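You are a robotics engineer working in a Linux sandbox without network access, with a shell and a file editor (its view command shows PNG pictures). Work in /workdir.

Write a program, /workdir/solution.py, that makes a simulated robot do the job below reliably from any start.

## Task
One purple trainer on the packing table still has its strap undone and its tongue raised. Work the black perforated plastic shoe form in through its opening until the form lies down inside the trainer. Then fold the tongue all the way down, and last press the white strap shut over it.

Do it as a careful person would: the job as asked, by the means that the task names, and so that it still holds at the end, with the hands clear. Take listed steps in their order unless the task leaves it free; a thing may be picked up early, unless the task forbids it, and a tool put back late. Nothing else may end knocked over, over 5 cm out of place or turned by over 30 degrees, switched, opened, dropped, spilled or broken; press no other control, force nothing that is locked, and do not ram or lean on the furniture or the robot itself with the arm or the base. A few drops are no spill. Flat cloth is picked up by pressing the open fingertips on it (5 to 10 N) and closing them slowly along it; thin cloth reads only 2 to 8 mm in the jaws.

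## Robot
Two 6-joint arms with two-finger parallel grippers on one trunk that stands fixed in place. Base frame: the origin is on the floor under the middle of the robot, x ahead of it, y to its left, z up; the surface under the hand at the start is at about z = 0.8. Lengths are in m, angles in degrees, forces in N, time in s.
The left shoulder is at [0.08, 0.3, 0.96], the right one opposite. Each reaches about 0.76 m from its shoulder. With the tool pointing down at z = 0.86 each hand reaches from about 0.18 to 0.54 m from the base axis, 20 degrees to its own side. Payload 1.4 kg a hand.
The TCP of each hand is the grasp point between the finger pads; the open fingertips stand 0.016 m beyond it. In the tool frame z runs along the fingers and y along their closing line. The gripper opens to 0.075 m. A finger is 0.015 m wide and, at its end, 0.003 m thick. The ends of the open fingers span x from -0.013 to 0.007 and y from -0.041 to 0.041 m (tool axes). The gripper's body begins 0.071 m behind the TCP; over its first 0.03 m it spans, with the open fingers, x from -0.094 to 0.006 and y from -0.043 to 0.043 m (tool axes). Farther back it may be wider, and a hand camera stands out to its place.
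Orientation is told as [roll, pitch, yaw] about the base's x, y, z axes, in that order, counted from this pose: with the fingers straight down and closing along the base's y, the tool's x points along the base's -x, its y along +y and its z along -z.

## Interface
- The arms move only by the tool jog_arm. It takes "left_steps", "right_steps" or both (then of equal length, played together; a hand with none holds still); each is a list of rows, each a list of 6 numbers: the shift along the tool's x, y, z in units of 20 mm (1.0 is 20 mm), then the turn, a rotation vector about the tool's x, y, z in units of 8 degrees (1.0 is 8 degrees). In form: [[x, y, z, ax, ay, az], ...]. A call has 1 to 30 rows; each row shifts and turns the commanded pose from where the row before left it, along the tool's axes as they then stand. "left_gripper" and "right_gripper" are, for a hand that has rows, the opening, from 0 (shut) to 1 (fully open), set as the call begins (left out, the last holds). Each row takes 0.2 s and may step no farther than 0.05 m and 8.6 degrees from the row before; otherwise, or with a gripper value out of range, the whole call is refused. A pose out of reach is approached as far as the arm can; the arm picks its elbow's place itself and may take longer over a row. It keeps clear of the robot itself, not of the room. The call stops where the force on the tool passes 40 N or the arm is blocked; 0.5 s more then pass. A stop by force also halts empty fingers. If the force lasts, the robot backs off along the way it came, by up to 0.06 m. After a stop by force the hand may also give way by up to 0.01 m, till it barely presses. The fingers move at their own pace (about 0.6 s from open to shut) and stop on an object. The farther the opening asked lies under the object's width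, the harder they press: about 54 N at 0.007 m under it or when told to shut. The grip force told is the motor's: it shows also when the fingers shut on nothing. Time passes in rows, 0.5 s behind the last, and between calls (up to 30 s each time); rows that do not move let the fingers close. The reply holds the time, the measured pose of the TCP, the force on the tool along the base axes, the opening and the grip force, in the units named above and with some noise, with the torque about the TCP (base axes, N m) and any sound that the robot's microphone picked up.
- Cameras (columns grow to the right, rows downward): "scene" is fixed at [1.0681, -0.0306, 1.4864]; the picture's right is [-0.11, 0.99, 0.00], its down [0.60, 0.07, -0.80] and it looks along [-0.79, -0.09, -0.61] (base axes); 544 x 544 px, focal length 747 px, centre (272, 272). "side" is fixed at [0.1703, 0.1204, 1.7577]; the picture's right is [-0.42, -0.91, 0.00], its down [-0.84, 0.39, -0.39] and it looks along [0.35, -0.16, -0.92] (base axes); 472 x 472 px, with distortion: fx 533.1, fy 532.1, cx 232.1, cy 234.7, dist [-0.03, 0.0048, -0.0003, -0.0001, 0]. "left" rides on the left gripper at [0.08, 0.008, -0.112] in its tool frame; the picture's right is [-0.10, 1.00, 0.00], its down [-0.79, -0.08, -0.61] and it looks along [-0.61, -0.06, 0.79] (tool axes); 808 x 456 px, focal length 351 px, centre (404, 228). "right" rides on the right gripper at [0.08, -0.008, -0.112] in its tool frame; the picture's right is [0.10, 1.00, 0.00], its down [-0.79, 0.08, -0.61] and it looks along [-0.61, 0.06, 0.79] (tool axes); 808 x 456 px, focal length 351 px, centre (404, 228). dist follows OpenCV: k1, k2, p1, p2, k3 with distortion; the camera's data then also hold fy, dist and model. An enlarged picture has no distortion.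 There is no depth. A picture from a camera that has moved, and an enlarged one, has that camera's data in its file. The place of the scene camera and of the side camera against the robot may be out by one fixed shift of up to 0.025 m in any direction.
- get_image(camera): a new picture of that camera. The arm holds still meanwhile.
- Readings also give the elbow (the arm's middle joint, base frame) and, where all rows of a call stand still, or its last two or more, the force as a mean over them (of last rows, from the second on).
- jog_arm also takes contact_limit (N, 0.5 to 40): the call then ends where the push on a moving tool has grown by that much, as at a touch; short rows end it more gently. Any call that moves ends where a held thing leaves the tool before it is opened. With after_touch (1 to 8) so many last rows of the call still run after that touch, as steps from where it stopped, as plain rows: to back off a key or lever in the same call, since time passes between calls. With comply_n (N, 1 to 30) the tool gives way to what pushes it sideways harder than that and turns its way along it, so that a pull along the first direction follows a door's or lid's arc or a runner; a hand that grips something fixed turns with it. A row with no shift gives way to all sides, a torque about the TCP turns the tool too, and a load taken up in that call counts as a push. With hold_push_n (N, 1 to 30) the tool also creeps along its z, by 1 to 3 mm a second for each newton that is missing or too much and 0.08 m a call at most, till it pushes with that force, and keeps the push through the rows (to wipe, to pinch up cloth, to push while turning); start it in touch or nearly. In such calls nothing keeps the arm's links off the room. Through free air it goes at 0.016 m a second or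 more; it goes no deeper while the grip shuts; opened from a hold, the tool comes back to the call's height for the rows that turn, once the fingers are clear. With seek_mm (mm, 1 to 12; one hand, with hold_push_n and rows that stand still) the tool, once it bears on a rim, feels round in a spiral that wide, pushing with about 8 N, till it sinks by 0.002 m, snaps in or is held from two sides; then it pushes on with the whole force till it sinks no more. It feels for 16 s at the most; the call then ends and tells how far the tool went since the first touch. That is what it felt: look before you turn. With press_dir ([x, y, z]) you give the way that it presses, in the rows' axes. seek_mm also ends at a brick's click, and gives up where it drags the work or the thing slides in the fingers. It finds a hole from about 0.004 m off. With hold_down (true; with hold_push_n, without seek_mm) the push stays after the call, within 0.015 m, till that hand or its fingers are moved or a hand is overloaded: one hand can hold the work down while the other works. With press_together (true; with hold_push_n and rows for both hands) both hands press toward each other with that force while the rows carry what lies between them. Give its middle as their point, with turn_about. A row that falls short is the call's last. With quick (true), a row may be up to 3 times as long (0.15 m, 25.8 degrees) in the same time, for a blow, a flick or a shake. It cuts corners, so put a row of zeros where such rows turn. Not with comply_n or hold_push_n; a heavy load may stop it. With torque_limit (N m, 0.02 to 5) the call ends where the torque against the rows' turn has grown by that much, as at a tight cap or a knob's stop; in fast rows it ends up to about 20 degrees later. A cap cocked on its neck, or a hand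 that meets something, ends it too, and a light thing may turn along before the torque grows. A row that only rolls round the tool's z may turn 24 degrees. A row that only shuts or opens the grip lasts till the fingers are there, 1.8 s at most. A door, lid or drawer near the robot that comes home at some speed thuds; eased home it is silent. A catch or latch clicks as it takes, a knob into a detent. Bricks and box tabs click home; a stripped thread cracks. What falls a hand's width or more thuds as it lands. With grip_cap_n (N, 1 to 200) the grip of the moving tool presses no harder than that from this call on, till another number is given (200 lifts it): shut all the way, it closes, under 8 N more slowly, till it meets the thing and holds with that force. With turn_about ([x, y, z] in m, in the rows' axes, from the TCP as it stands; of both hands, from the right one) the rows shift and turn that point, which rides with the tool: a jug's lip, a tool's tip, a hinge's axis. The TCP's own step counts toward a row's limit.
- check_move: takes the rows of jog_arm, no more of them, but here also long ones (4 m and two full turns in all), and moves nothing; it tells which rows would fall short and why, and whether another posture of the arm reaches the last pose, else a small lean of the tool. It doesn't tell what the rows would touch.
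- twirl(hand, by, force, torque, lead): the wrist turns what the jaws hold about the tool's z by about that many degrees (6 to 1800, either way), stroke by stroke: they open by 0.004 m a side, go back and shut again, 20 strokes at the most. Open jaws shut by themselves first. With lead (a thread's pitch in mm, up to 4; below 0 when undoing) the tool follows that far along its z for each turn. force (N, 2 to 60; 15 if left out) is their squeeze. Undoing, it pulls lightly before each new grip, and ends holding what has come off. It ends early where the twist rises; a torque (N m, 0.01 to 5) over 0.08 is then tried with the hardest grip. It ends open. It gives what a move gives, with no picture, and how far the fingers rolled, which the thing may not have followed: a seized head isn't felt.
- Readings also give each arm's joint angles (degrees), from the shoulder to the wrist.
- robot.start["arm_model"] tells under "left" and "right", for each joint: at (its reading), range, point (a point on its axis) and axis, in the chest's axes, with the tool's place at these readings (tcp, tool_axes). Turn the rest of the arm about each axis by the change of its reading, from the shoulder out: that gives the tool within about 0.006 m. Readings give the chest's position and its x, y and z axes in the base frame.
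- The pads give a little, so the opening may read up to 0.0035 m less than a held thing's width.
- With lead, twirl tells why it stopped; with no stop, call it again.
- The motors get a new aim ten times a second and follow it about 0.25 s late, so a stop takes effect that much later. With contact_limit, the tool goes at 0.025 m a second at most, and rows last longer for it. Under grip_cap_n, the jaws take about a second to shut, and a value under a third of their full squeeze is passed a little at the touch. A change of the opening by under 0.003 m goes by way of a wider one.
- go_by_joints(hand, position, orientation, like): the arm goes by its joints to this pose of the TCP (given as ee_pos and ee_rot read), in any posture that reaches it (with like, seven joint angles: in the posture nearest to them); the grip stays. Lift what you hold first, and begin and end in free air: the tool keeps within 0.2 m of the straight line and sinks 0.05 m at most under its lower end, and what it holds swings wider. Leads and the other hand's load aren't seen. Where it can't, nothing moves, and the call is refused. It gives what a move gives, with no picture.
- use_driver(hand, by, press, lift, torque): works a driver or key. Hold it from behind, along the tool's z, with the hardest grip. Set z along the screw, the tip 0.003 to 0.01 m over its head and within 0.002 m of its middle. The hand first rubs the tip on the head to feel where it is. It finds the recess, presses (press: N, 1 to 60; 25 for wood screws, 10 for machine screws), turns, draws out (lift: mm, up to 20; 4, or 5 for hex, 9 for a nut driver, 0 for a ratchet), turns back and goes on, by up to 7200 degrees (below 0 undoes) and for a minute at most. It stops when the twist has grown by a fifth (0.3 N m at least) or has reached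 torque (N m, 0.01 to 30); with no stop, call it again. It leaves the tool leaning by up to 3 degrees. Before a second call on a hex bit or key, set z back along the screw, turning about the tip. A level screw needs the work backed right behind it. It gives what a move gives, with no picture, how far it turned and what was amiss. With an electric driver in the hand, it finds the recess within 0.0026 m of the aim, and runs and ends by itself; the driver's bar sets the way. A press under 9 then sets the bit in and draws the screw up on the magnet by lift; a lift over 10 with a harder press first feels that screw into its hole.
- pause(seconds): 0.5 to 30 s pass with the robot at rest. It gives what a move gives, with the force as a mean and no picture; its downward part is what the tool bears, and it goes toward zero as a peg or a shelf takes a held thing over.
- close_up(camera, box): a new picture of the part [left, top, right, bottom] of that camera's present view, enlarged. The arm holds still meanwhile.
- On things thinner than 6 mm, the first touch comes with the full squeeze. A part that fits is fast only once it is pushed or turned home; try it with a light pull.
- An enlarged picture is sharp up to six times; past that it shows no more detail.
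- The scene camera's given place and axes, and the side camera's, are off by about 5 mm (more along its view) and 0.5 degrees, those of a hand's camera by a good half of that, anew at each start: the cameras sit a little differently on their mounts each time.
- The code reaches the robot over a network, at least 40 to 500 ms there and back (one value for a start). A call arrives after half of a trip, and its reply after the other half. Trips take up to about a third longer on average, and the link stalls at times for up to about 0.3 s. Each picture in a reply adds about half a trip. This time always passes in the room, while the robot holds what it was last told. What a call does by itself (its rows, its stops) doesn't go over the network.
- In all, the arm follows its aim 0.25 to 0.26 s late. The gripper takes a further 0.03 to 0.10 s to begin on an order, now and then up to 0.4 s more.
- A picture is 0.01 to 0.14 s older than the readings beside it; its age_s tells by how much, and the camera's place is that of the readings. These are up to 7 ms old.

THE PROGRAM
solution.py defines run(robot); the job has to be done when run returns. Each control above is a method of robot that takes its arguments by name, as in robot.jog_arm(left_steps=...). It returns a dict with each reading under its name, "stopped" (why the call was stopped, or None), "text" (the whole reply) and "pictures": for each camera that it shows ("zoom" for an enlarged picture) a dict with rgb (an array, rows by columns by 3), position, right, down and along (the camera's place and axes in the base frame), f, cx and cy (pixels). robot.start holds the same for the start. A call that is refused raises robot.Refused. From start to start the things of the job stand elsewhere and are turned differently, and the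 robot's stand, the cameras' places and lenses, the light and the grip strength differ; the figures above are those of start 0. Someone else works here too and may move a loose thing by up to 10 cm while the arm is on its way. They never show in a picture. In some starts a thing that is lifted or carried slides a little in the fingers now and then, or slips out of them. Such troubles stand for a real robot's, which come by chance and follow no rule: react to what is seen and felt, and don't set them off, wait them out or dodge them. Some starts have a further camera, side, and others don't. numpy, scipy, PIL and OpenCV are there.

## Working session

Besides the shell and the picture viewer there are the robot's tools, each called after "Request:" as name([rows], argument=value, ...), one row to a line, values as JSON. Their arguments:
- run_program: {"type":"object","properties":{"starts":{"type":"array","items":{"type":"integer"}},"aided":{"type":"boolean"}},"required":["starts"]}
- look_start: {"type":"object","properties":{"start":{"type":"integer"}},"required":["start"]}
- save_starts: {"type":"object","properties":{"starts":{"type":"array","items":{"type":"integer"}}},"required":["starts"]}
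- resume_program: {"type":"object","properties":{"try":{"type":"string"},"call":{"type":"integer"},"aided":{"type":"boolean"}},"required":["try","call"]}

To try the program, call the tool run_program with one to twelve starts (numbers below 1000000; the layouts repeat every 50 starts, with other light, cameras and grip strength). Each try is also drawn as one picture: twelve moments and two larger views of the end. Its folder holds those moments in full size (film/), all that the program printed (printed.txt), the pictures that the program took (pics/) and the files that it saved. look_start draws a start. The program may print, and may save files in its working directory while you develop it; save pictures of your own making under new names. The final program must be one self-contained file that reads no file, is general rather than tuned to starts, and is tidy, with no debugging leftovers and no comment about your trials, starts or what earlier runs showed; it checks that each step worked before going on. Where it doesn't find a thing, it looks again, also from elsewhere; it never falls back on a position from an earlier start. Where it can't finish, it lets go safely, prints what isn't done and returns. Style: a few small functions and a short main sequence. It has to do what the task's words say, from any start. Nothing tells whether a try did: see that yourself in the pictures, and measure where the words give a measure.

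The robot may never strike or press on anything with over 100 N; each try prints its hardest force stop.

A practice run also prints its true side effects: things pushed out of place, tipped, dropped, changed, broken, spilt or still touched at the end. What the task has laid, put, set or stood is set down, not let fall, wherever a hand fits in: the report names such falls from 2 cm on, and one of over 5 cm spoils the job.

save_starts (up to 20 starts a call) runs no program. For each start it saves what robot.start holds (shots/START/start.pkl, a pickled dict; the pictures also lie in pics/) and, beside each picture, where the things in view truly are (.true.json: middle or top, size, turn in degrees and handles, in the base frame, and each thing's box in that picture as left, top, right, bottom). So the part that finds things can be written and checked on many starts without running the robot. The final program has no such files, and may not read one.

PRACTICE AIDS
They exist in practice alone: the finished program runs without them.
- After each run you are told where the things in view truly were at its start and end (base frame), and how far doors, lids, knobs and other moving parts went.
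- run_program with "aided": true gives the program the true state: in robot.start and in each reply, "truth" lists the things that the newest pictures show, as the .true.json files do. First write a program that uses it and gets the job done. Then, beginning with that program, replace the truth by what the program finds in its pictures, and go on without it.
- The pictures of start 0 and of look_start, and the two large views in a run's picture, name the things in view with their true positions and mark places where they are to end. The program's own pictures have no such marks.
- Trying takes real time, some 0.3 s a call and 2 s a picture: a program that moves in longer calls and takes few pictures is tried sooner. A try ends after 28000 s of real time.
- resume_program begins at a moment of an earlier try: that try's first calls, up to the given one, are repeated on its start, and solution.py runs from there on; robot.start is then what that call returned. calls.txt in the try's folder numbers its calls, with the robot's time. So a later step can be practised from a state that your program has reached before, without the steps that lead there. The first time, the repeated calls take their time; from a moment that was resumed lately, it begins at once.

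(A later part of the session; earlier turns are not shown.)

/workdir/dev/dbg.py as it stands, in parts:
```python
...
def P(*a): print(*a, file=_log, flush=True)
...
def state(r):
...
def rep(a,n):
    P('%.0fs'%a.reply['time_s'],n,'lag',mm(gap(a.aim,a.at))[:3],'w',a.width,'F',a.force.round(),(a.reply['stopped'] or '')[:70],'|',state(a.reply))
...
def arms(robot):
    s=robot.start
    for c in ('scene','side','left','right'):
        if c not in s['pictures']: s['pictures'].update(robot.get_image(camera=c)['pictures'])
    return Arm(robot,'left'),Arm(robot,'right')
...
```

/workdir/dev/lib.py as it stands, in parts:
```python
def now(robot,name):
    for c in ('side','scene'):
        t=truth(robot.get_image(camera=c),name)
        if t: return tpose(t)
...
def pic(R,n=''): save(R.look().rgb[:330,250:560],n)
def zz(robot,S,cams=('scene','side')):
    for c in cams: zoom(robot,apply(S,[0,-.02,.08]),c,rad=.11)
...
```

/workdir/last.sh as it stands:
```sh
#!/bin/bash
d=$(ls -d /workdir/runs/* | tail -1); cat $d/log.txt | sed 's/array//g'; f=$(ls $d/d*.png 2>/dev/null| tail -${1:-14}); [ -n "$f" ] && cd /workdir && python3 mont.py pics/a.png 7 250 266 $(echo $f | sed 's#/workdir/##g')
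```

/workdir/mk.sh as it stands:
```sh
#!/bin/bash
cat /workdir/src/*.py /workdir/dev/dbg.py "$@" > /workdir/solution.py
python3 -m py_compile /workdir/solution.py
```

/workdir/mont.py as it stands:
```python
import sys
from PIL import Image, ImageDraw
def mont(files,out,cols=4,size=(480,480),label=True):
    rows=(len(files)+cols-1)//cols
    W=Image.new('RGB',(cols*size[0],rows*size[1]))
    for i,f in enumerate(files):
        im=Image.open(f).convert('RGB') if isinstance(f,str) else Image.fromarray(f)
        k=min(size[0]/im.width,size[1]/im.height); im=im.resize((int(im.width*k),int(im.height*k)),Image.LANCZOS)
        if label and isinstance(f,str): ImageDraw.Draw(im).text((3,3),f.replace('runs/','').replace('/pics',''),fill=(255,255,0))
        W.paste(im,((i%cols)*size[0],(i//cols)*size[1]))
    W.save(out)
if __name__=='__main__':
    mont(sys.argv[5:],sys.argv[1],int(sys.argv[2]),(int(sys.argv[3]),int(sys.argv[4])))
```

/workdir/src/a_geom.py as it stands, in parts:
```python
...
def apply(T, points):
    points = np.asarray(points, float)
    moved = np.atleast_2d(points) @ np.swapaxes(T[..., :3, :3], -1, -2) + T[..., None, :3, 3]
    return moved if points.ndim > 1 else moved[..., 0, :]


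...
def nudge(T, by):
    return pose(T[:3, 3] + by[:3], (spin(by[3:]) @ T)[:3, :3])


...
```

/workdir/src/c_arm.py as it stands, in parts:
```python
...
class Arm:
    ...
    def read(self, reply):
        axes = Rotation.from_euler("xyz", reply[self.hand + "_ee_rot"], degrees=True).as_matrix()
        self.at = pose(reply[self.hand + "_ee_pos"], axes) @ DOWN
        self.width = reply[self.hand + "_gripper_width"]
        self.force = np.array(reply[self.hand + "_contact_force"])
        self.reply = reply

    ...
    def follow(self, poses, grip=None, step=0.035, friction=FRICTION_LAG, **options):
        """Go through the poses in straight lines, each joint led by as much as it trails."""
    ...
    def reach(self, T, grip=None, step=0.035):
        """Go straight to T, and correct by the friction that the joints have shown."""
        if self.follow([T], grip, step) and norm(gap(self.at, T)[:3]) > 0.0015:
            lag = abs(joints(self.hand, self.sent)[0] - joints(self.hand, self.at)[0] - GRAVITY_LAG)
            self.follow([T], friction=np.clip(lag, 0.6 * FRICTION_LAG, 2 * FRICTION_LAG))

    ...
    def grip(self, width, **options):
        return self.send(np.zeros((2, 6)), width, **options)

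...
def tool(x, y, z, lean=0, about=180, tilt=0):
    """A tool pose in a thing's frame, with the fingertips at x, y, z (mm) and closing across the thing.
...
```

Request:
resume_program(try="022_start8", call=58, aided=true)

```text
start 8: the program ran to its end; ended at 155 s after 26 calls; force stops 0; side effects: none; picture: runs/023_start8/film.png
truly, at the start (base frame, m): small shoe form middle [0.555, -0.015, 0.818], turned 7.0 degrees; small purple right trainer middle [0.511, -0.279, 0.852], turned 10.0 degrees; shoe tongue middle [0.506, -0.246, 0.903], turned to 75.0 degrees (shut 0.0, open 75.0); hook-and-loop strap middle [0.452, -0.287, 0.882], turned to 88.0 degrees (shut 0.0, open 88.0); strap end middle [0.432, -0.29, 0.936], turned to 70.4 degrees (shut 0.0, open 70.0); inner side of the collar middle [0.49, -0.317, 0.871], turned to -0.0 degrees (shut 0.0, open 28.0); outer side of the collar middle [0.545, -0.307, 0.871], turned to -0.0 degrees (shut 0.0, open 28.0); check card middle [0.68, 0.14, 0.8], turned -88.0 degrees; top drawer middle [0.612, 0.53, 0.661], slid to 0.0 (shut 0.0, open 0.415); crepe rubber block middle [0.66, 0.01, 0.81], turned -78.0 degrees; outer side of the collar middle [0.715, -0.429, 0.871], turned to -0.0 degrees (shut 0.0, open 28.0)
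truly, at the end (base frame, m): small shoe form middle [0.512, -0.323, 0.843], turned 3.0 degrees; small purple right trainer middle [0.507, -0.295, 0.852], turned 4.0 degrees; shoe tongue middle [0.505, -0.263, 0.903], turned to 75.0 degrees (shut 0.0, open 75.0); hook-and-loop strap middle [0.447, -0.297, 0.882], turned to 88.0 degrees (shut 0.0, open 88.0); outer side of the collar middle [0.538, -0.327, 0.871], turned to -0.0 degrees (shut 0.0, open 28.0); inner side of the collar middle [0.482, -0.331, 0.871], turned to -0.0 degrees (shut 0.0, open 28.0); strap end middle [0.427, -0.298, 0.936], turned to 70.4 degrees (shut 0.0, open 70.0); outer side of the collar middle [0.715, -0.429, 0.871], turned to -0.0 degrees (shut 0.0, open 28.0); strap end middle [0.752, -0.423, 0.869], turned to -0.0 degrees (shut 0.0, open 70.0); inner side of the collar middle [0.72, -0.485, 0.871], turned to -0.0 degrees (shut 0.0, open 28.0); shoe tongue middle [0.747, -0.455, 0.879], turned to -0.0 degrees (shut 0.0, open 75.0); small purple left trainer middle [0.751, -0.455, 0.852], turned -86.0 degrees; hook-and-loop strap middle [0.755, -0.472, 0.883], turned to -0.0 degrees (shut 0.0, open 88.0); shoe box middle [0.81, -0.21, 0.855], turned -180.0 degrees; crepe rubber block middle [0.66, 0.01, 0.81], turned -78.0 degrees; nail brush middle [0.78, 0.02, 0.816], turned -10.0 degrees
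truly, parts that move: shoe tongue turns from 0 (shut) to 75 (open) degrees: 75 at the start, 75 to 75 on the way, 75 at the end; hook-and-loop strap turns from 0 (shut) to 88 (open) degrees: 88 at the start, 87.3 to 88 on the way, 87.3 at the end; strap end turns from 0 (shut) to 70 (open) degrees: 70.4 at the start, 69.8 to 70.4 on the way, 69.8 at the end; inner side of the collar turns from 0 (shut) to 28 (open) degrees: -0 at the start, -0 to -0 on the way, -0 at the end; outer side of the collar turns from 0 (shut) to 28 (open) degrees: -0 at the start, -0 to -0 on the way, -0 at the end; top drawer slides from 0 (shut) to 415 (open) mm: 0 at the start, 0 to 0 on the way, 0 at the end; outer side of the collar turns from 0 (shut) to 28 (open) degrees: -0 at the start, -0 to -0 on the way, -0 at the end; outer side of the collar turns from 0 (shut) to 28 (open) degrees: -0 at the start, -0 to -0 on the way, -0 at the end
```

```bash
cd /workdir && ./last.sh
```

```text
132s 102 lag [2.4 0.9 6.1] w 0.0525 F [7. 1. 2.]  | shoe [0.51, -0.296, 0.852] 4.0 t0 form [ -1. -28. 116.] y0 t58 [0.86, 0.971] st 87.3 se 69.8 co 1.2 ci 2.3
134s 92 lag [2.3 1.3 8.4] w 0.0525 F [-1.  0.  2.]  | shoe [0.51, -0.296, 0.852] 4.0 t0 form [ -0. -19. 109.] y0 t54 [0.855, 0.964] st 87.3 se 69.9 co 4.2 ci 3.9
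137s 84 lag [2.3 1.7 8.5] w 0.0525 F [-0.  1.  1.]  | shoe [0.51, -0.296, 0.852] 4.0 t0 form [  0. -14. 103.] y0 t50 [0.849, 0.956] st 87.4 se 69.9 co 4.2 ci 4.4
140s 76 lag [ 2.4  1.6 12.3] w 0.0525 F [-3.  1.  2.]  | shoe [0.51, -0.296, 0.852] 4.0 t0 form [ -1. -10.  99.] y0 t46 [0.847, 0.952] st 87.4 se 69.9 co 4.9 ci 5.7
142s 68 lag [ 3.   0.3 17.2] w 0.0522 F [ 1. -0.  4.]  | shoe [0.51, -0.296, 0.852] 4.0 t0 form [ -1. -10.  96.] y1 t45 [0.844, 0.948] st 87.4 se 70.0 co 6.1 ci 9.0
145s 60 lag [ 3.9 -1.5 16.5] w 0.0522 F [-1. -1.  5.]  | shoe [0.51, -0.295, 0.852] 4.0 t0 form [ -1. -12.  88.] y1 t40 [0.838, 0.938] st 87.4 se 69.9 co 12.8 ci 13.2
148s open lag [ 6.2 -1.7 16.2] w 0.0577 F [-5. -1.  3.]  | shoe [0.51, -0.295, 0.852] 4.0 t0 form [  4. -28.  43.] y-1 t6 [0.819, 0.867] co 26.0 ci 14.0
150s out lag [3.5 3.4 0.7] w 0.0577 F [4. 1. 0.]  | shoe [0.509, -0.296, 0.852] 4.0 t0 form [  3. -28.  43.] y-1 t6 [0.82, 0.867] co 24.2 ci 14.3
153s out lag [-0.3  2.4 -1.5] w 0.0581 F [ 5.  1. -0.]  | shoe [0.507, -0.295, 0.852] 4.0 t0 form [  3. -28.  43.] y-1 t6 [0.82, 0.867]
```

View /workdir/pics/a.png

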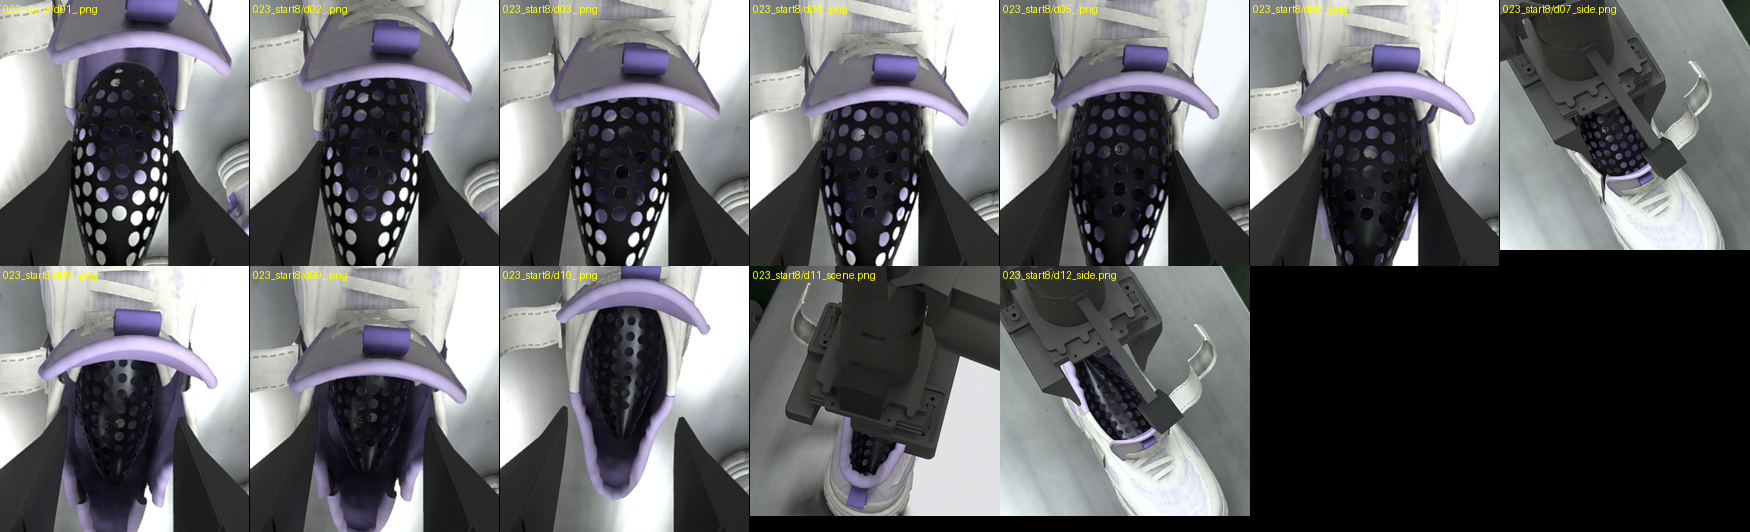

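```bash
cd /workdir && cat > dev/e13.py <<'E'
def run(robot):
    L,R=arms(robot)
    S0=now(robot,'right trainer')
    S=nudge(S0,np.array([-0.0044, -0.0022, -0.0026, -0.5982, 0.3145, 0.5732]))
    for y,z,l in ((-38,102,22),(-31,88,20),(-26,76,16),(-22,64,10),(-18,52,2),(-14,42,-6),(-12,34,-10)):
        ok=R.follow([S@tool(0,y,z,l)],step=.004)
        rep(R,z); pic(R)
        if not ok: break
    zz(robot,S0,['side'])
    R.grip(.057); rep(R,'open'); pic(R)
    R.follow([S@tool(0,-20,78,0)],step=.008); rep(R,'out'); pic(R)
    R.follow([S@tool(0,-30,110,8)],grip=.02,step=.008); rep(R,'out'); pic(R)
    R.follow([S@tool(0,-10,155,10,tilt=5),S@tool(0,70,155,10,tilt=5),S@tool(0,70,120,10)],step=.015); rep(R,'tongue'); pic(R)
    for y,z in ((45,120),(25,120),(5,112),(-10,100),(-14,90),(-14,80),(-14,100),(-14,125)):
        ok=R.follow([S@tool(0,y,z,10)],step=.006)
        rep(R,(y,z))
    pic(R)
    for k in range(2): R.read(robot.pause(seconds=3)); rep(R,'wait')
    zz(robot,S0)
E
./mk.sh dev/lib.py dev/e13.py
```

```text
(no output)
```

Request:
resume_program(try="022_start8", call=58, aided=true)

```text
start 8: the program ran to its end; ended at 188 s after 41 calls; force stops 0; side effects: none; picture: runs/024_start8/film.png
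truly, at the start (base frame, m): small shoe form middle [0.555, -0.015, 0.818], turned 7.0 degrees; small purple right trainer middle [0.511, -0.279, 0.852], turned 10.0 degrees; shoe tongue middle [0.506, -0.246, 0.903], turned to 75.0 degrees (shut 0.0, open 75.0); hook-and-loop strap middle [0.452, -0.287, 0.882], turned to 88.0 degrees (shut 0.0, open 88.0); strap end middle [0.432, -0.29, 0.936], turned to 70.4 degrees (shut 0.0, open 70.0); inner side of the collar middle [0.49, -0.317, 0.871], turned to -0.0 degrees (shut 0.0, open 28.0); outer side of the collar middle [0.545, -0.307, 0.871], turned to -0.0 degrees (shut 0.0, open 28.0); check card middle [0.68, 0.14, 0.8], turned -88.0 degrees; top drawer middle [0.612, 0.53, 0.661], slid to 0.0 (shut 0.0, open 0.415); crepe rubber block middle [0.66, 0.01, 0.81], turned -78.0 degrees; outer side of the collar middle [0.715, -0.429, 0.871], turned to -0.0 degrees (shut 0.0, open 28.0)
truly, at the end (base frame, m): small shoe form middle [0.509, -0.333, 0.843], turned -1.0 degrees; small purple right trainer middle [0.509, -0.3, 0.852], turned 1.0 degrees; shoe tongue middle [0.509, -0.305, 0.879], turned to -0.0 degrees (shut 0.0, open 75.0); hook-and-loop strap middle [0.449, -0.299, 0.882], turned to 88.0 degrees (shut 0.0, open 88.0); strap end middle [0.429, -0.299, 0.936], turned to 70.4 degrees (shut 0.0, open 70.0); inner side of the collar middle [0.482, -0.335, 0.871], turned to -0.0 degrees (shut 0.0, open 28.0); outer side of the collar middle [0.538, -0.333, 0.871], turned to -0.0 degrees (shut 0.0, open 28.0); outer side of the collar middle [0.715, -0.429, 0.871], turned to -0.0 degrees (shut 0.0, open 28.0); strap end middle [0.752, -0.423, 0.869], turned to -0.0 degrees (shut 0.0, open 70.0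); inner side of the collar middle [0.72, -0.485, 0.871], turned to -0.0 degrees (shut 0.0, open 28.0); shoe tongue middle [0.747, -0.455, 0.879], turned to -0.0 degrees (shut 0.0, open 75.0); hook-and-loop strap middle [0.755, -0.472, 0.883], turned to -0.0 degrees (shut 0.0, open 88.0); small purple left trainer middle [0.751, -0.455, 0.852], turned -86.0 degrees; shoe box middle [0.81, -0.21, 0.855], turned -180.0 degrees; crepe rubber block middle [0.66, 0.01, 0.81], turned -78.0 degrees; nail brush middle [0.78, 0.02, 0.816], turned -10.0 degrees
truly, parts that move: shoe tongue turns from 0 (shut) to 75 (open) degrees: 75 at the start, 75 to 75 on the way, 75 at the end; hook-and-loop strap turns from 0 (shut) to 88 (open) degrees: 88 at the start, 88 to 88 on the way, 88 at the end; strap end turns from 0 (shut) to 70 (open) degrees: 70.4 at the start, 70.4 to 70.4 on the way, 70.4 at the end; inner side of the collar turns from 0 (shut) to 28 (open) degrees: -0 at the start, -0 to -0 on the way, -0 at the end; outer side of the collar turns from 0 (shut) to 28 (open) degrees: -0 at the start, -0 to -0 on the way, -0 at the end; top drawer slides from 0 (shut) to 415 (open) mm: 0 at the start, 0 to 0 on the way, 0 at the end; outer side of the collar turns from 0 (shut) to 28 (open) degrees: -0 at the start, -0 to -0 on the way, -0 at the end; shoe tongue turns from 0 (shut) to 75 (open) degrees: 75 at the start, 75 to 75 on the way, 75 at the end
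```

```bash
cd /workdir && ./last.sh
```

```text
132s 102 lag [2.2 0.9 6. ] w 0.0525 F [ 8. -1.  1.]  | shoe [0.51, -0.296, 0.852] 4.0 t0 form [ -1. -28. 116.] y0 t58 [0.86, 0.971] st 87.3 se 69.8 co 1.2 ci 2.3
134s 88 lag [2.5 0.4 8.6] w 0.0525 F [3. 0. 2.]  | shoe [0.51, -0.296, 0.852] 4.0 t0 form [ -1. -22. 106.] y0 t54 [0.851, 0.96] st 87.3 se 69.9 co 5.4 ci 6.4
137s 76 lag [ 4.8  2.2 10.8] w 0.0525 F [4. 1. 4.]  | shoe [0.51, -0.296, 0.852] 4.0 t0 form [  2. -14.  97.] y0 t50 [0.843, 0.951] st 87.4 se 69.9 co 11.2 ci 4.3
140s 64 lag [ 3.9  1.8 13.8] w 0.0525 F [0. 2. 3.]  | shoe [0.51, -0.296, 0.852] 4.0 t0 form [  1. -12.  88.] y0 t47 [0.836, 0.941] co 14.2 ci 11.0
143s 52 lag [ 5.2  1.1 19.2] w 0.0525 F [-1.  0.  5.]  | shoe [0.51, -0.296, 0.852] 4.0 t0 form [  2. -11.  83.] y0 t41 [0.833, 0.933] co 19.1 ci 13.3
146s 42 lag [ 5.7  0.5 29.8] w 0.0522 F [-3.  1.  9.]  | shoe [0.511, -0.295, 0.852] 4.0 t0 form [  1. -10.  83.] y0 t43 [0.832, 0.935] co 18.5 ci 14.4
151s 34 lag [ 7.1  1.  35.7] w 0.0518 F [-4. -0. 10.]  | shoe [0.511, -0.295, 0.852] 4.0 t0 form [ 3. -9. 80.] y0 t44 [0.828, 0.932] co 22.6 ci 14.6
153s open lag [ 7.7  0.7 35.8] w 0.0553 F [-4. -0. 10.]  | shoe [0.511, -0.295, 0.852] 4.0 t0 form [ -0. -32.  43.] y-3 t6 [0.82, 0.867] co 28.0 ci 16.8
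156s out lag [0.3 1.3 1.7] w 0.0567 F [ 0. -0. -4.]  | shoe [0.507, -0.299, 0.852] 1.0 t0 form [  0. -32.  43.] y-2 t6 [0.82, 0.867] co 20.1 ci 13.8
159s out lag [ 1.9  1.7 10.8] w 0.0206 F [6. 0. 0.]  | shoe [0.509, -0.3, 0.852] 1.0 t0 form [ -1. -33.  43.] y-2 t6 [0.82, 0.867]
163s tongue lag [0.1 2.6 7.8] w 0.0206 F [-8. -2. -2.]  | shoe [0.509, -0.3, 0.852] 1.0 t0 form [ -1. -33.  43.] y-2 t6 [0.82, 0.867]
166s (45, 120) lag [0.6 3.3 3.7] w 0.0206 F [6. 2. 1.]  | shoe [0.509, -0.3, 0.852] 1.0 t0 form [ -1. -33.  43.] y-2 t6 [0.82, 0.867] tg 72.9
168s (25, 120) lag [-0.2  1.5  3.3] w 0.0206 F [-4. -0. -2.]  | shoe [0.509, -0.3, 0.852] 1.0 t0 form [ -1. -33.  43.] y-2 t6 [0.82, 0.867] tg 54.7
170s (5, 112) lag [0.1 0.9 4.2] w 0.0206 F [-5.  0. -1.]  | shoe [0.509, -0.3, 0.852] 1.0 t0 form [ -1. -33.  43.] y-2 t6 [0.82, 0.867] tg 36.6
172s (-10, 100) lag [1.  1.  5.1] w 0.0206 F [2. 0. 2.]  | shoe [0.509, -0.3, 0.852] 1.0 t0 form [ -1. -33.  43.] y-2 t6 [0.82, 0.867] tg 16.7
174s (-14, 90) lag [-0.   1.3  5.5] w 0.0206 F [-3.  1.  0.]  | shoe [0.509, -0.3, 0.852] 1.0 t0 form [ -1. -33.  43.] y-2 t6 [0.82, 0.867] tg 6.8
175s (-14, 80) lag [0.5 1.2 8.7] w 0.0206 F [2. 0. 3.]  | shoe [0.509, -0.3, 0.852] 1.0 t0 form [ -1. -33.  43.] y-2 t6 [0.82, 0.867] tg -0.0
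176s (-14, 100) lag [0.3 0.9 4.3] w 0.0206 F [-4.  1. -3.]  | shoe [0.509, -0.3, 0.852] 1.0 t0 form [ -1. -33.  43.] y-2 t6 [0.82, 0.867] tg -0.0
178s (-14, 125) lag [-1.1  1.9  3.2] w 0.0206 F [-5.  1. -2.]  | shoe [0.509, -0.3, 0.852] 1.0 t0 form [ -1. -33.  43.] y-2 t6 [0.82, 0.867] tg -0.0
183s wait lag [-0.9  1.9  3.4] w 0.0206 F [-4.  1. -2.]  | shoe [0.509, -0.3, 0.852] 1.0 t0 form [ -1. -33.  43.] y-2 t6 [0.82, 0.867] tg -0.0
187s wait lag [-0.8  1.9  3.5] w 0.0206 F [-4.  0. -1.]  | shoe [0.509, -0.3, 0.852] 1.0 t0 form [ -1. -33.  43.] y-2 t6 [0.82, 0.867] tg -0.0
```

View /workdir/pics/a.png

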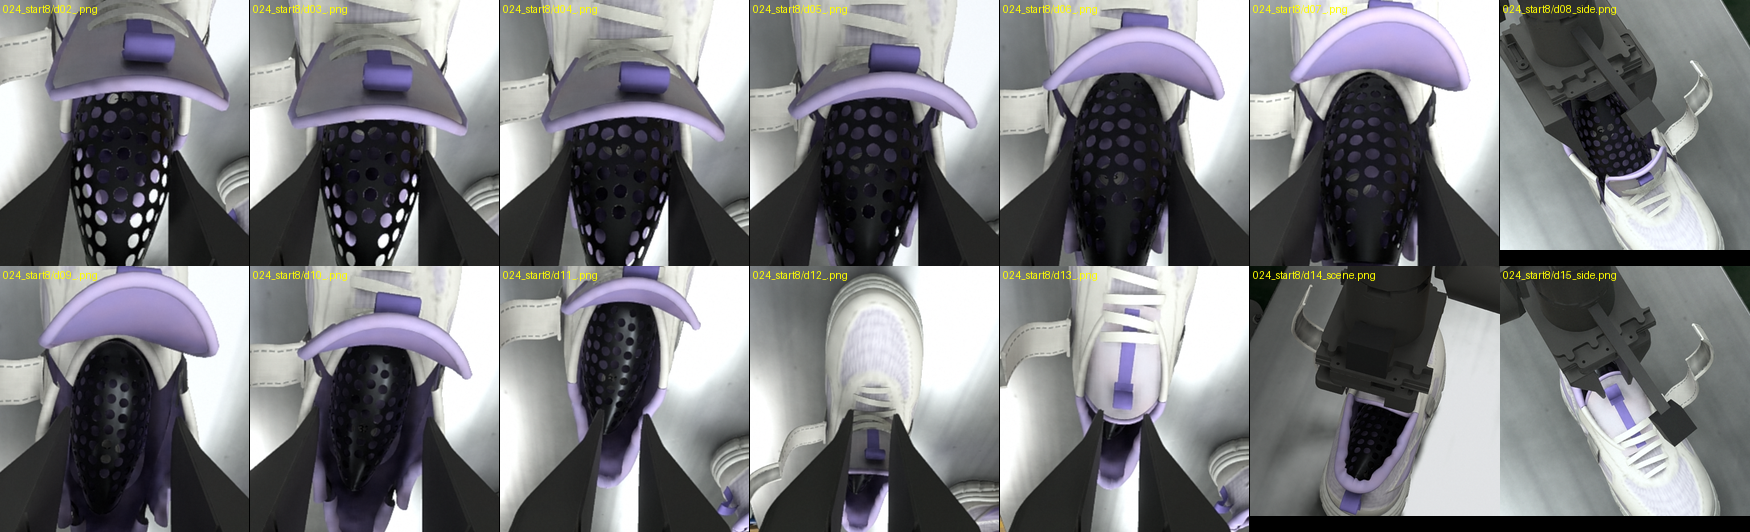

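```bash
cd /workdir && tail -1 runs/024_start8/calls.txt; cat > dev/e14.py <<'E'
def run(robot):
    L,R=arms(robot)
    S0=now(robot,'right trainer')
    S=nudge(S0,np.array([-0.0044, -0.0022, -0.0026, -0.5982, 0.3145, 0.5732]))
    R.follow([S@tool(0,-45,140,20),S@tool(-20,-45,200,20,tilt=12),S@tool(-120,3,200,20,tilt=5),S@tool(-115,3,125,20)],grip=0,step=.02); rep(R,'strap'); pic(R)
    for x,z in ((-90,125),(-70,125),(-50,125),(-30,120),(-10,110),(5,100),(12,90),(14,80),(14,65),(14,100),(14,130)):
        ok=R.follow([S@tool(x,3,z,20)],step=.006)
        rep(R,(x,z)); pic(R)
        if 'sound' in R.reply['text'] or 'heard' in R.reply['text']: P(R.reply['text'][-300:])
    P(R.reply.keys())
    for k in range(2): R.read(robot.pause(seconds=3)); rep(R,'wait')
    zz(robot,S0)
E
./mk.sh dev/lib.py dev/e14.py
```

```text
99 187.9 s close_up
```

Request:
resume_program(try="024_start8", call=97, aided=true)

```text
start 8: the program ran to its end; ended at 231 s after 33 calls; force stops 0; side effects: none; picture: runs/025_start8/film.png
truly, at the start (base frame, m): small shoe form middle [0.555, -0.015, 0.818], turned 7.0 degrees; small purple right trainer middle [0.511, -0.279, 0.852], turned 10.0 degrees; shoe tongue middle [0.506, -0.246, 0.903], turned to 75.0 degrees (shut 0.0, open 75.0); hook-and-loop strap middle [0.452, -0.287, 0.882], turned to 88.0 degrees (shut 0.0, open 88.0); strap end middle [0.432, -0.29, 0.936], turned to 70.4 degrees (shut 0.0, open 70.0); inner side of the collar middle [0.49, -0.317, 0.871], turned to -0.0 degrees (shut 0.0, open 28.0); outer side of the collar middle [0.545, -0.307, 0.871], turned to -0.0 degrees (shut 0.0, open 28.0); check card middle [0.68, 0.14, 0.8], turned -88.0 degrees; top drawer middle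 [0.612, 0.53, 0.661], slid to 0.0 (shut 0.0, open 0.415); crepe rubber block middle [0.66, 0.01, 0.81], turned -78.0 degrees; outer side of the collar middle [0.715, -0.429, 0.871], turned to -0.0 degrees (shut 0.0, open 28.0)
truly, at the end (base frame, m): small shoe form middle [0.509, -0.333, 0.843], turned -1.0 degrees; small purple right trainer middle [0.509, -0.3, 0.852], turned 1.0 degrees; shoe tongue middle [0.509, -0.305, 0.879], turned to -0.0 degrees (shut 0.0, open 75.0); hook-and-loop strap middle [0.492, -0.298, 0.883], turned to -0.0 degrees (shut 0.0, open 88.0); strap end middle [0.541, -0.297, 0.869], turned to -0.0 degrees (shut 0.0, open 70.0); outer side of the collar middle [0.538, -0.333, 0.871], turned to -0.0 degrees (shut 0.0, open 28.0); inner side of the collar middle [0.482, -0.335, 0.871], turned to -0.0 degrees (shut 0.0, open 28.0); outer side of the collar middle [0.715, -0.429, 0.871], turned to -0.0 degrees (shut 0.0, open 28.0); strap end middle [0.752, -0.423, 0.869], turned to -0.0 degrees (shut 0.0, open 70.0); shoe tongue middle [0.747, -0.455, 0.879], turned to -0.0 degrees (shut 0.0, open 75.0); inner side of the collar middle [0.72, -0.485, 0.871], turned to -0.0 degrees (shut 0.0, open 28.0); hook-and-loop strap middle [0.755, -0.472, 0.883], turned to -0.0 degrees (shut 0.0, open 88.0); small purple left trainer middle [0.751, -0.455, 0.852], turned -86.0 degrees; shoe box middle [0.81, -0.21, 0.855], turned -180.0 degrees; crepe rubber block middle [0.66, 0.01, 0.81], turned -78.0 degrees; nail brush middle [0.78, 0.02, 0.816], turned -10.0 degrees
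truly, parts that move: shoe tongue turns from 0 (shut) to 75 (open) degrees: 75 at the start, 75 to 75 on the way, 75 at the end; hook-and-loop strap turns from 0 (shut) to 88 (open) degrees: 88 at the start, 88 to 88 on the way, 88 at the end; strap end turns from 0 (shut) to 70 (open) degrees: 70.4 at the start, 70.4 to 70.4 on the way, 70.4 at the end; inner side of the collar turns from 0 (shut) to 28 (open) degrees: -0 at the start, -0 to -0 on the way, -0 at the end; outer side of the collar turns from 0 (shut) to 28 (open) degrees: -0 at the start, -0 to -0 on the way, -0 at the end; top drawer slides from 0 (shut) to 415 (open) mm: 0 at the start, 0 to 0 on the way, 0 at the end; outer side of the collar turns from 0 (shut) to 28 (open) degrees: -0 at the start, -0 to -0 on the way, -0 at the end; shoe tongue turns from 0 (shut) to 75 (open) degrees: 75 at the start, 75 to 75 on the way, 75 at the end
```

```bash
cd /workdir && ./last.sh | sed 's/form.*\]//'
```

```text
194s strap lag [ 2.3 -1.5  2. ] w 0.0 F [-3. -0.  0.]  | shoe [0.509, -0.3, 0.852] 1.0 t0  tg -0.0
197s (-90, 125) lag [ 0.4 -0.   1.1] w 0.0 F [-1. -0.  0.]  | shoe [0.509, -0.3, 0.852] 1.0 t0  tg -0.0 st 87.4 se 69.9
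199s (-70, 125) lag [-1.2 -0.7  0.5] w 0.0 F [-5.  0. -2.]  | shoe [0.509, -0.3, 0.852] 1.0 t0  tg -0.0 st 77.8 se 62.3
202s (-50, 125) lag [-0.7 -0.   1.2] w 0.0 F [-10.  -1.  -4.]  | shoe [0.509, -0.3, 0.852] 1.0 t0  tg -0.0 st 64.6 se 51.7
204s (-30, 120) lag [-0.7 -0.8  1.5] w 0.0 F [-5. -1. -2.]  | shoe [0.509, -0.3, 0.852] 1.0 t0  tg -0.0 st 50.1 se 40.0
207s (-10, 110) lag [1.4 0.3 2.6] w 0.0 F [-1.  1.  1.]  | shoe [0.509, -0.3, 0.852] 1.0 t0  tg -0.0 st 25.9 se 20.7
209s (5, 100) lag [ 0.9 -0.2  2. ] w 0.0 F [-7. -0. -3.]  | shoe [0.509, -0.3, 0.852] 1.0 t0  tg -0.0 st 8.8 se 7.1
211s (12, 90) lag [-0.7  0.1  4.9] w 0.0 F [-8. -0. -0.]  | shoe [0.509, -0.3, 0.852] 1.0 t0  tg -0.0 st -0.0 se -0.0
214s (14, 80) lag [-2.6 -0.1 14.3] w 0.0 F [-5.  0.  5.]  | shoe [0.509, -0.3, 0.852] 1.0 t0  tg -0.0 st -0.0 se -0.0
216s (14, 65) lag [-2.5 -0.2 28.5] w 0.0 F [ 6.  2. 13.]  | shoe [0.509, -0.3, 0.852] 1.0 t0  tg -0.0 st -0.0 se -0.0
218s (14, 100) lag [-0.7 -0.2 -2.9] w 0.0 F [4. 0. 1.]  | shoe [0.509, -0.3, 0.852] 1.0 t0  tg -0.0 st -0.0 se -0.0
221s (14, 130) lag [ 0.9 -0.  -0.9] w 0.0 F [-6. -1. -3.]  | shoe [0.509, -0.3, 0.852] 1.0 t0  tg -0.0 st -0.0 se -0.0
dict_keys(['stopped', 'text', 'time_s', 'left_ee_pos', 'left_ee_rot', 'left_contact_force', 'left_moment', 'left_gripper_width', 'left_gripper_force', 'left_joint angles', 'left_elbow', 'right_ee_pos', 'right_ee_rot', 'right_contact_force', 'right_moment', 'right_gripper_width', 'right_gripper_force', 'right_joint angles', 'right_elbow', "right joints allow a turn about the tool's z of", 'chest position', 'chest axes', 'truth', 'pictures'])
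226s wait lag [ 1.1  0.2 -0.8] w 0.0 F [-2. -1. -1.]  | shoe [0.509, -0.3, 0.852] 1.0 t0  tg -0.0 st -0.0 se -0.0
230s wait lag [ 1.2  0.2 -0.8] w 0.0 F [-4. -0. -2.]  | shoe [0.509, -0.3, 0.852] 1.0 t0  tg -0.0 st -0.0 se -0.0
```

View /workdir/pics/a.png

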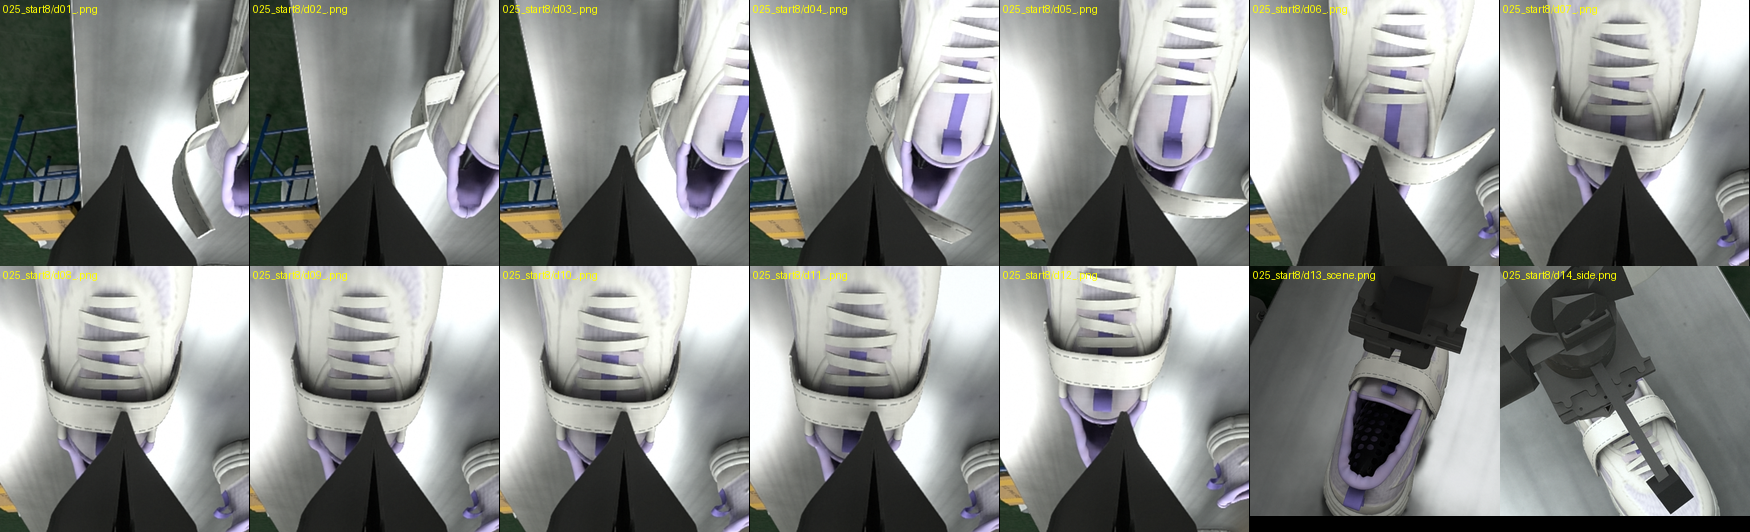

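```bash
cd /workdir && cat > dev/e15.py <<'E'
def run(robot):
    L,R=arms(robot)
    path=((-52,125,22),(-38,102,22),(-31,88,20),(-26,76,16),(-22,64,10),(-19,52,5))
    for dx,dy in ((0,-7),(0,-14),(0,-21),(0,7),(6,-7),(-6,-7)):
        S0=now(robot,'right trainer')
        S=nudge(S0,np.array([-0.0044, -0.0022, -0.0026, -0.5982, 0.3145, 0.5732]))
        Ts=[S@tool(dx,y+dy*min(1,(z-52)/24),z,l) for y,z,l in path]
        P('---',dx,dy); R.reach(Ts[0])
        for T in Ts[1:]:
            ok=R.follow([T],step=.004)
            P((apply(inv(S)@R.at,[-.002,0,.016])*1e3).round(),R.width,R.force[2].round(),state(R.reply))
            if not ok: return
        if not R.follow(Ts[2::-1],step=.006): return
E
./mk.sh dev/lib.py dev/e15.py
```

```text
(no output)
```

Request:
resume_program(try="022_start8", call=58, aided=true)

```text
start 8: the program ran to its end; ended at 238 s after 58 calls; force stops 0; side effects: form l is still touched; picture: runs/026_start8/film.png
truly, at the start (base frame, m): small shoe form middle [0.555, -0.015, 0.818], turned 7.0 degrees; small purple right trainer middle [0.511, -0.279, 0.852], turned 10.0 degrees; shoe tongue middle [0.506, -0.246, 0.903], turned to 75.0 degrees (shut 0.0, open 75.0); hook-and-loop strap middle [0.452, -0.287, 0.882], turned to 88.0 degrees (shut 0.0, open 88.0); strap end middle [0.432, -0.29, 0.936], turned to 70.4 degrees (shut 0.0, open 70.0); inner side of the collar middle [0.49, -0.317, 0.871], turned to -0.0 degrees (shut 0.0, open 28.0); outer side of the collar middle [0.545, -0.307, 0.871], turned to -0.0 degrees (shut 0.0, open 28.0); check card middle [0.68, 0.14, 0.8], turned -88.0 degrees; top drawer middle [0.612, 0.53, 0.661], slid to 0.0 (shut 0.0, open 0.415); crepe rubber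 block middle [0.66, 0.01, 0.81], turned -78.0 degrees; outer side of the collar middle [0.715, -0.429, 0.871], turned to -0.0 degrees (shut 0.0, open 28.0)
truly, at the end (base frame, m): small shoe form middle [0.494, -0.358, 0.952], turned 5.0 degrees; small purple right trainer middle [0.509, -0.305, 0.852], turned -4.0 degrees; shoe tongue middle [0.511, -0.272, 0.903], turned to 75.0 degrees (shut 0.0, open 75.0); hook-and-loop strap middle [0.449, -0.299, 0.882], turned to 88.0 degrees (shut 0.0, open 88.0); inner side of the collar middle [0.479, -0.337, 0.871], turned to -0.0 degrees (shut 0.0, open 28.0); outer side of the collar middle [0.535, -0.34, 0.871], turned to -0.0 degrees (shut 0.0, open 28.0); strap end middle [0.429, -0.297, 0.936], turned to 70.4 degrees (shut 0.0, open 70.0); outer side of the collar middle [0.715, -0.429, 0.871], turned to -0.0 degrees (shut 0.0, open 28.0); inner side of the collar middle [0.72, -0.485, 0.871], turned to -0.0 degrees (shut 0.0, open 28.0); strap end middle [0.752, -0.423, 0.869], turned to -0.0 degrees (shut 0.0, open 70.0); shoe tongue middle [0.747, -0.455, 0.879], turned to -0.0 degrees (shut 0.0, open 75.0); hook-and-loop strap middle [0.755, -0.472, 0.883], turned to -0.0 degrees (shut 0.0, open 88.0); small purple left trainer middle [0.751, -0.455, 0.852], turned -86.0 degrees; shoe box middle [0.81, -0.21, 0.855], turned -180.0 degrees; crepe rubber block middle [0.66, 0.01, 0.81], turned -78.0 degrees
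truly, parts that move: shoe tongue turns from 0 (shut) to 75 (open) degrees: 75 at the start, 75 to 75 on the way, 75 at the end; hook-and-loop strap turns from 0 (shut) to 88 (open) degrees: 88 at the start, 88 to 88 on the way, 88 at the end; strap end turns from 0 (shut) to 70 (open) degrees: 70.4 at the start, 70.4 to 70.4 on the way, 70.4 at the end; inner side of the collar turns from 0 (shut) to 28 (open) degrees: -0 at the start, -0 to -0 on the way, -0 at the end; outer side of the collar turns from 0 (shut) to 28 (open) degrees: -0 at the start, -0 to -0 on the way, -0 at the end; top drawer slides from 0 (shut) to 415 (open) mm: 0 at the start, 0 to 0 on the way, 0 at the end; outer side of the collar turns from 0 (shut) to 28 (open) degrees: -0 at the start, -0 to -0 on the way, -0 at the end; shoe tongue turns from 0 (shut) to 75 (open) degrees: 75 at the start, 75 to 75 on the way, 75 at the end
```

```bash
cd /workdir && ./last.sh | sed 's/ st .* se [0-9.]*//; s/ \[0\.[0-9]*, 0\.[0-9]*\]//'
```

```text
--- 0 -7
[  3. -46. 108.] 0.0525 3.0 shoe [0.51, -0.296, 0.852] 4.0 t0 form [ -1. -37. 116.] y0 t58 co 3.0 ci 2.9
[  3. -37.  96.] 0.0525 2.0 shoe [0.51, -0.296, 0.852] 4.0 t0 form [ -0. -29. 105.] y0 t52 co 8.0 ci 7.2
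[  3. -32.  85.] 0.0525 2.0 shoe [0.51, -0.296, 0.852] 4.0 t0 form [ -1. -23.  96.] y1 t48 co 11.2 ci 11.9
[  5. -26.  79.] 0.0525 3.0 shoe [0.51, -0.296, 0.852] 4.0 t0 form [  2. -18.  90.] y0 t42 co 15.9 ci 11.5
[  7. -21.  70.] 0.0525 4.0 shoe [0.51, -0.296, 0.852] 4.0 t0 form [  3. -15.  83.] y0 t37 co 21.8 ci 12.9
--- 0 -14
[  2. -51. 110.] 0.0525 2.0 shoe [0.507, -0.307, 0.852] 2.0 t0 form [ -0. -42. 118.] y0 t53 ci 0.7
[  3. -46.  97.] 0.0525 2.0 shoe [0.507, -0.307, 0.852] 2.0 t0 form [ -0. -41. 110.] y0 t38 co 7.1 ci 8.0
[  5. -43.  90.] 0.0525 3.0 shoe [0.507, -0.307, 0.852] 2.0 t0 form [  1. -39. 106.] y0 t29 co 11.5 ci 3.9
[  9. -36.  87.] 0.0518 7.0 shoe [0.507, -0.307, 0.852] 2.0 t0 form [  3. -38. 102.] y1 t23 co 17.0
[ 14. -29.  80.] 0.0518 8.0 shoe [0.51, -0.306, 0.853] 2.0 t2 form [  5. -32.  96.] y1 t23 co 28.0
--- 0 -21
[  1. -59. 105.] 0.0518 2.0 shoe [0.507, -0.309, 0.852] -1.0 t0 form [ -4. -59. 118.] y3 t25
[  6. -51.  94.] 0.0518 2.0 shoe [0.507, -0.309, 0.852] -1.0 t0 form [ -0. -54. 107.] y2 t19 co 1.5 ci 6.0
[  7. -50.  91.] 0.0514 6.0 shoe [0.507, -0.309, 0.852] -1.0 t0 form [ -0. -51. 106.] y1 t20 co 3.7 ci 2.8
[  9. -41.  87.] 0.0518 6.0 shoe [0.507, -0.309, 0.852] -1.0 t0 form [  2. -45. 104.] y1 t22 co 13.9
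[ 18. -38.  83.] 0.0518 10.0 shoe [0.508, -0.309, 0.853] -1.0 t1 form [  8. -42. 102.] y1 t30 co 28.0
--- 0 7
[  2. -30. 108.] 0.0518 1.0 shoe [0.508, -0.309, 0.852] 0.0 t0 form [ -6. -27. 124.] y6 t38
[  3. -24.  96.] 0.0518 2.0 shoe [0.508, -0.309, 0.852] 0.0 t0 form [ -4. -21. 112.] y5 t36 ci 0.4
[  5. -20.  86.] 0.0518 5.0 shoe [0.508, -0.309, 0.852] 0.0 t0 form [ -3. -17. 103.] y5 t32 ci 3.9
[  5. -20.  86.] 0.0514 6.0 shoe [0.508, -0.309, 0.852] 0.0 t0 form [ -3. -18. 103.] y5 t32 co 0.5 ci 3.5
[  7. -20.  85.] 0.0514 9.0 shoe [0.509, -0.309, 0.853] 0.0 t1 form [ -2. -19. 102.] y5 t32 co 0.4 ci 3.8
--- 6 -7
[  6. -44. 109.] 0.0514 -3.0 shoe [0.508, -0.309, 0.852] 0.0 t0 form [ -1. -40. 123.] y8 t44
[  6. -38.  95.] 0.0514 2.0 shoe [0.508, -0.309, 0.852] 0.0 t0 form [ -1. -34. 111.] y8 t41 co 1.1
[  7. -34.  91.] 0.0514 5.0 shoe [0.508, -0.309, 0.852] 0.0 t0 form [  0. -31. 107.] y7 t37 co 5.2
[ 11. -26.  77.] 0.0514 4.0 shoe [0.508, -0.308, 0.852] 0.0 t0 form [  3. -29.  95.] y5 t25
[ 14. -24.  69.] 0.0518 4.0 shoe [0.509, -0.305, 0.852] -3.0 t0 form [  5. -33.  89.] y8 t26
--- -6 -7
[ -4. -44. 107.] 0.0518 2.0 shoe [0.509, -0.305, 0.852] -3.0 t0 form [-13. -43. 125.] y9 t33
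[ -0. -37.  96.] 0.0514 2.0 shoe [0.509, -0.305, 0.852] -3.0 t0 form [ -9. -38. 115.] y8 t31 ci 4.8
[  3. -36.  93.] 0.0514 6.0 shoe [0.509, -0.305, 0.852] -3.0 t0 form [ -6. -36. 112.] y7 t30
[  3. -34.  91.] 0.0514 7.0 shoe [0.509, -0.305, 0.852] -3.0 t0 form [ -6. -38. 112.] y5 t28
[  4. -33.  90.] 0.0518 14.0 shoe [0.509, -0.305, 0.852] -3.0 t0 form [ -7. -40. 111.] y3 t27
```

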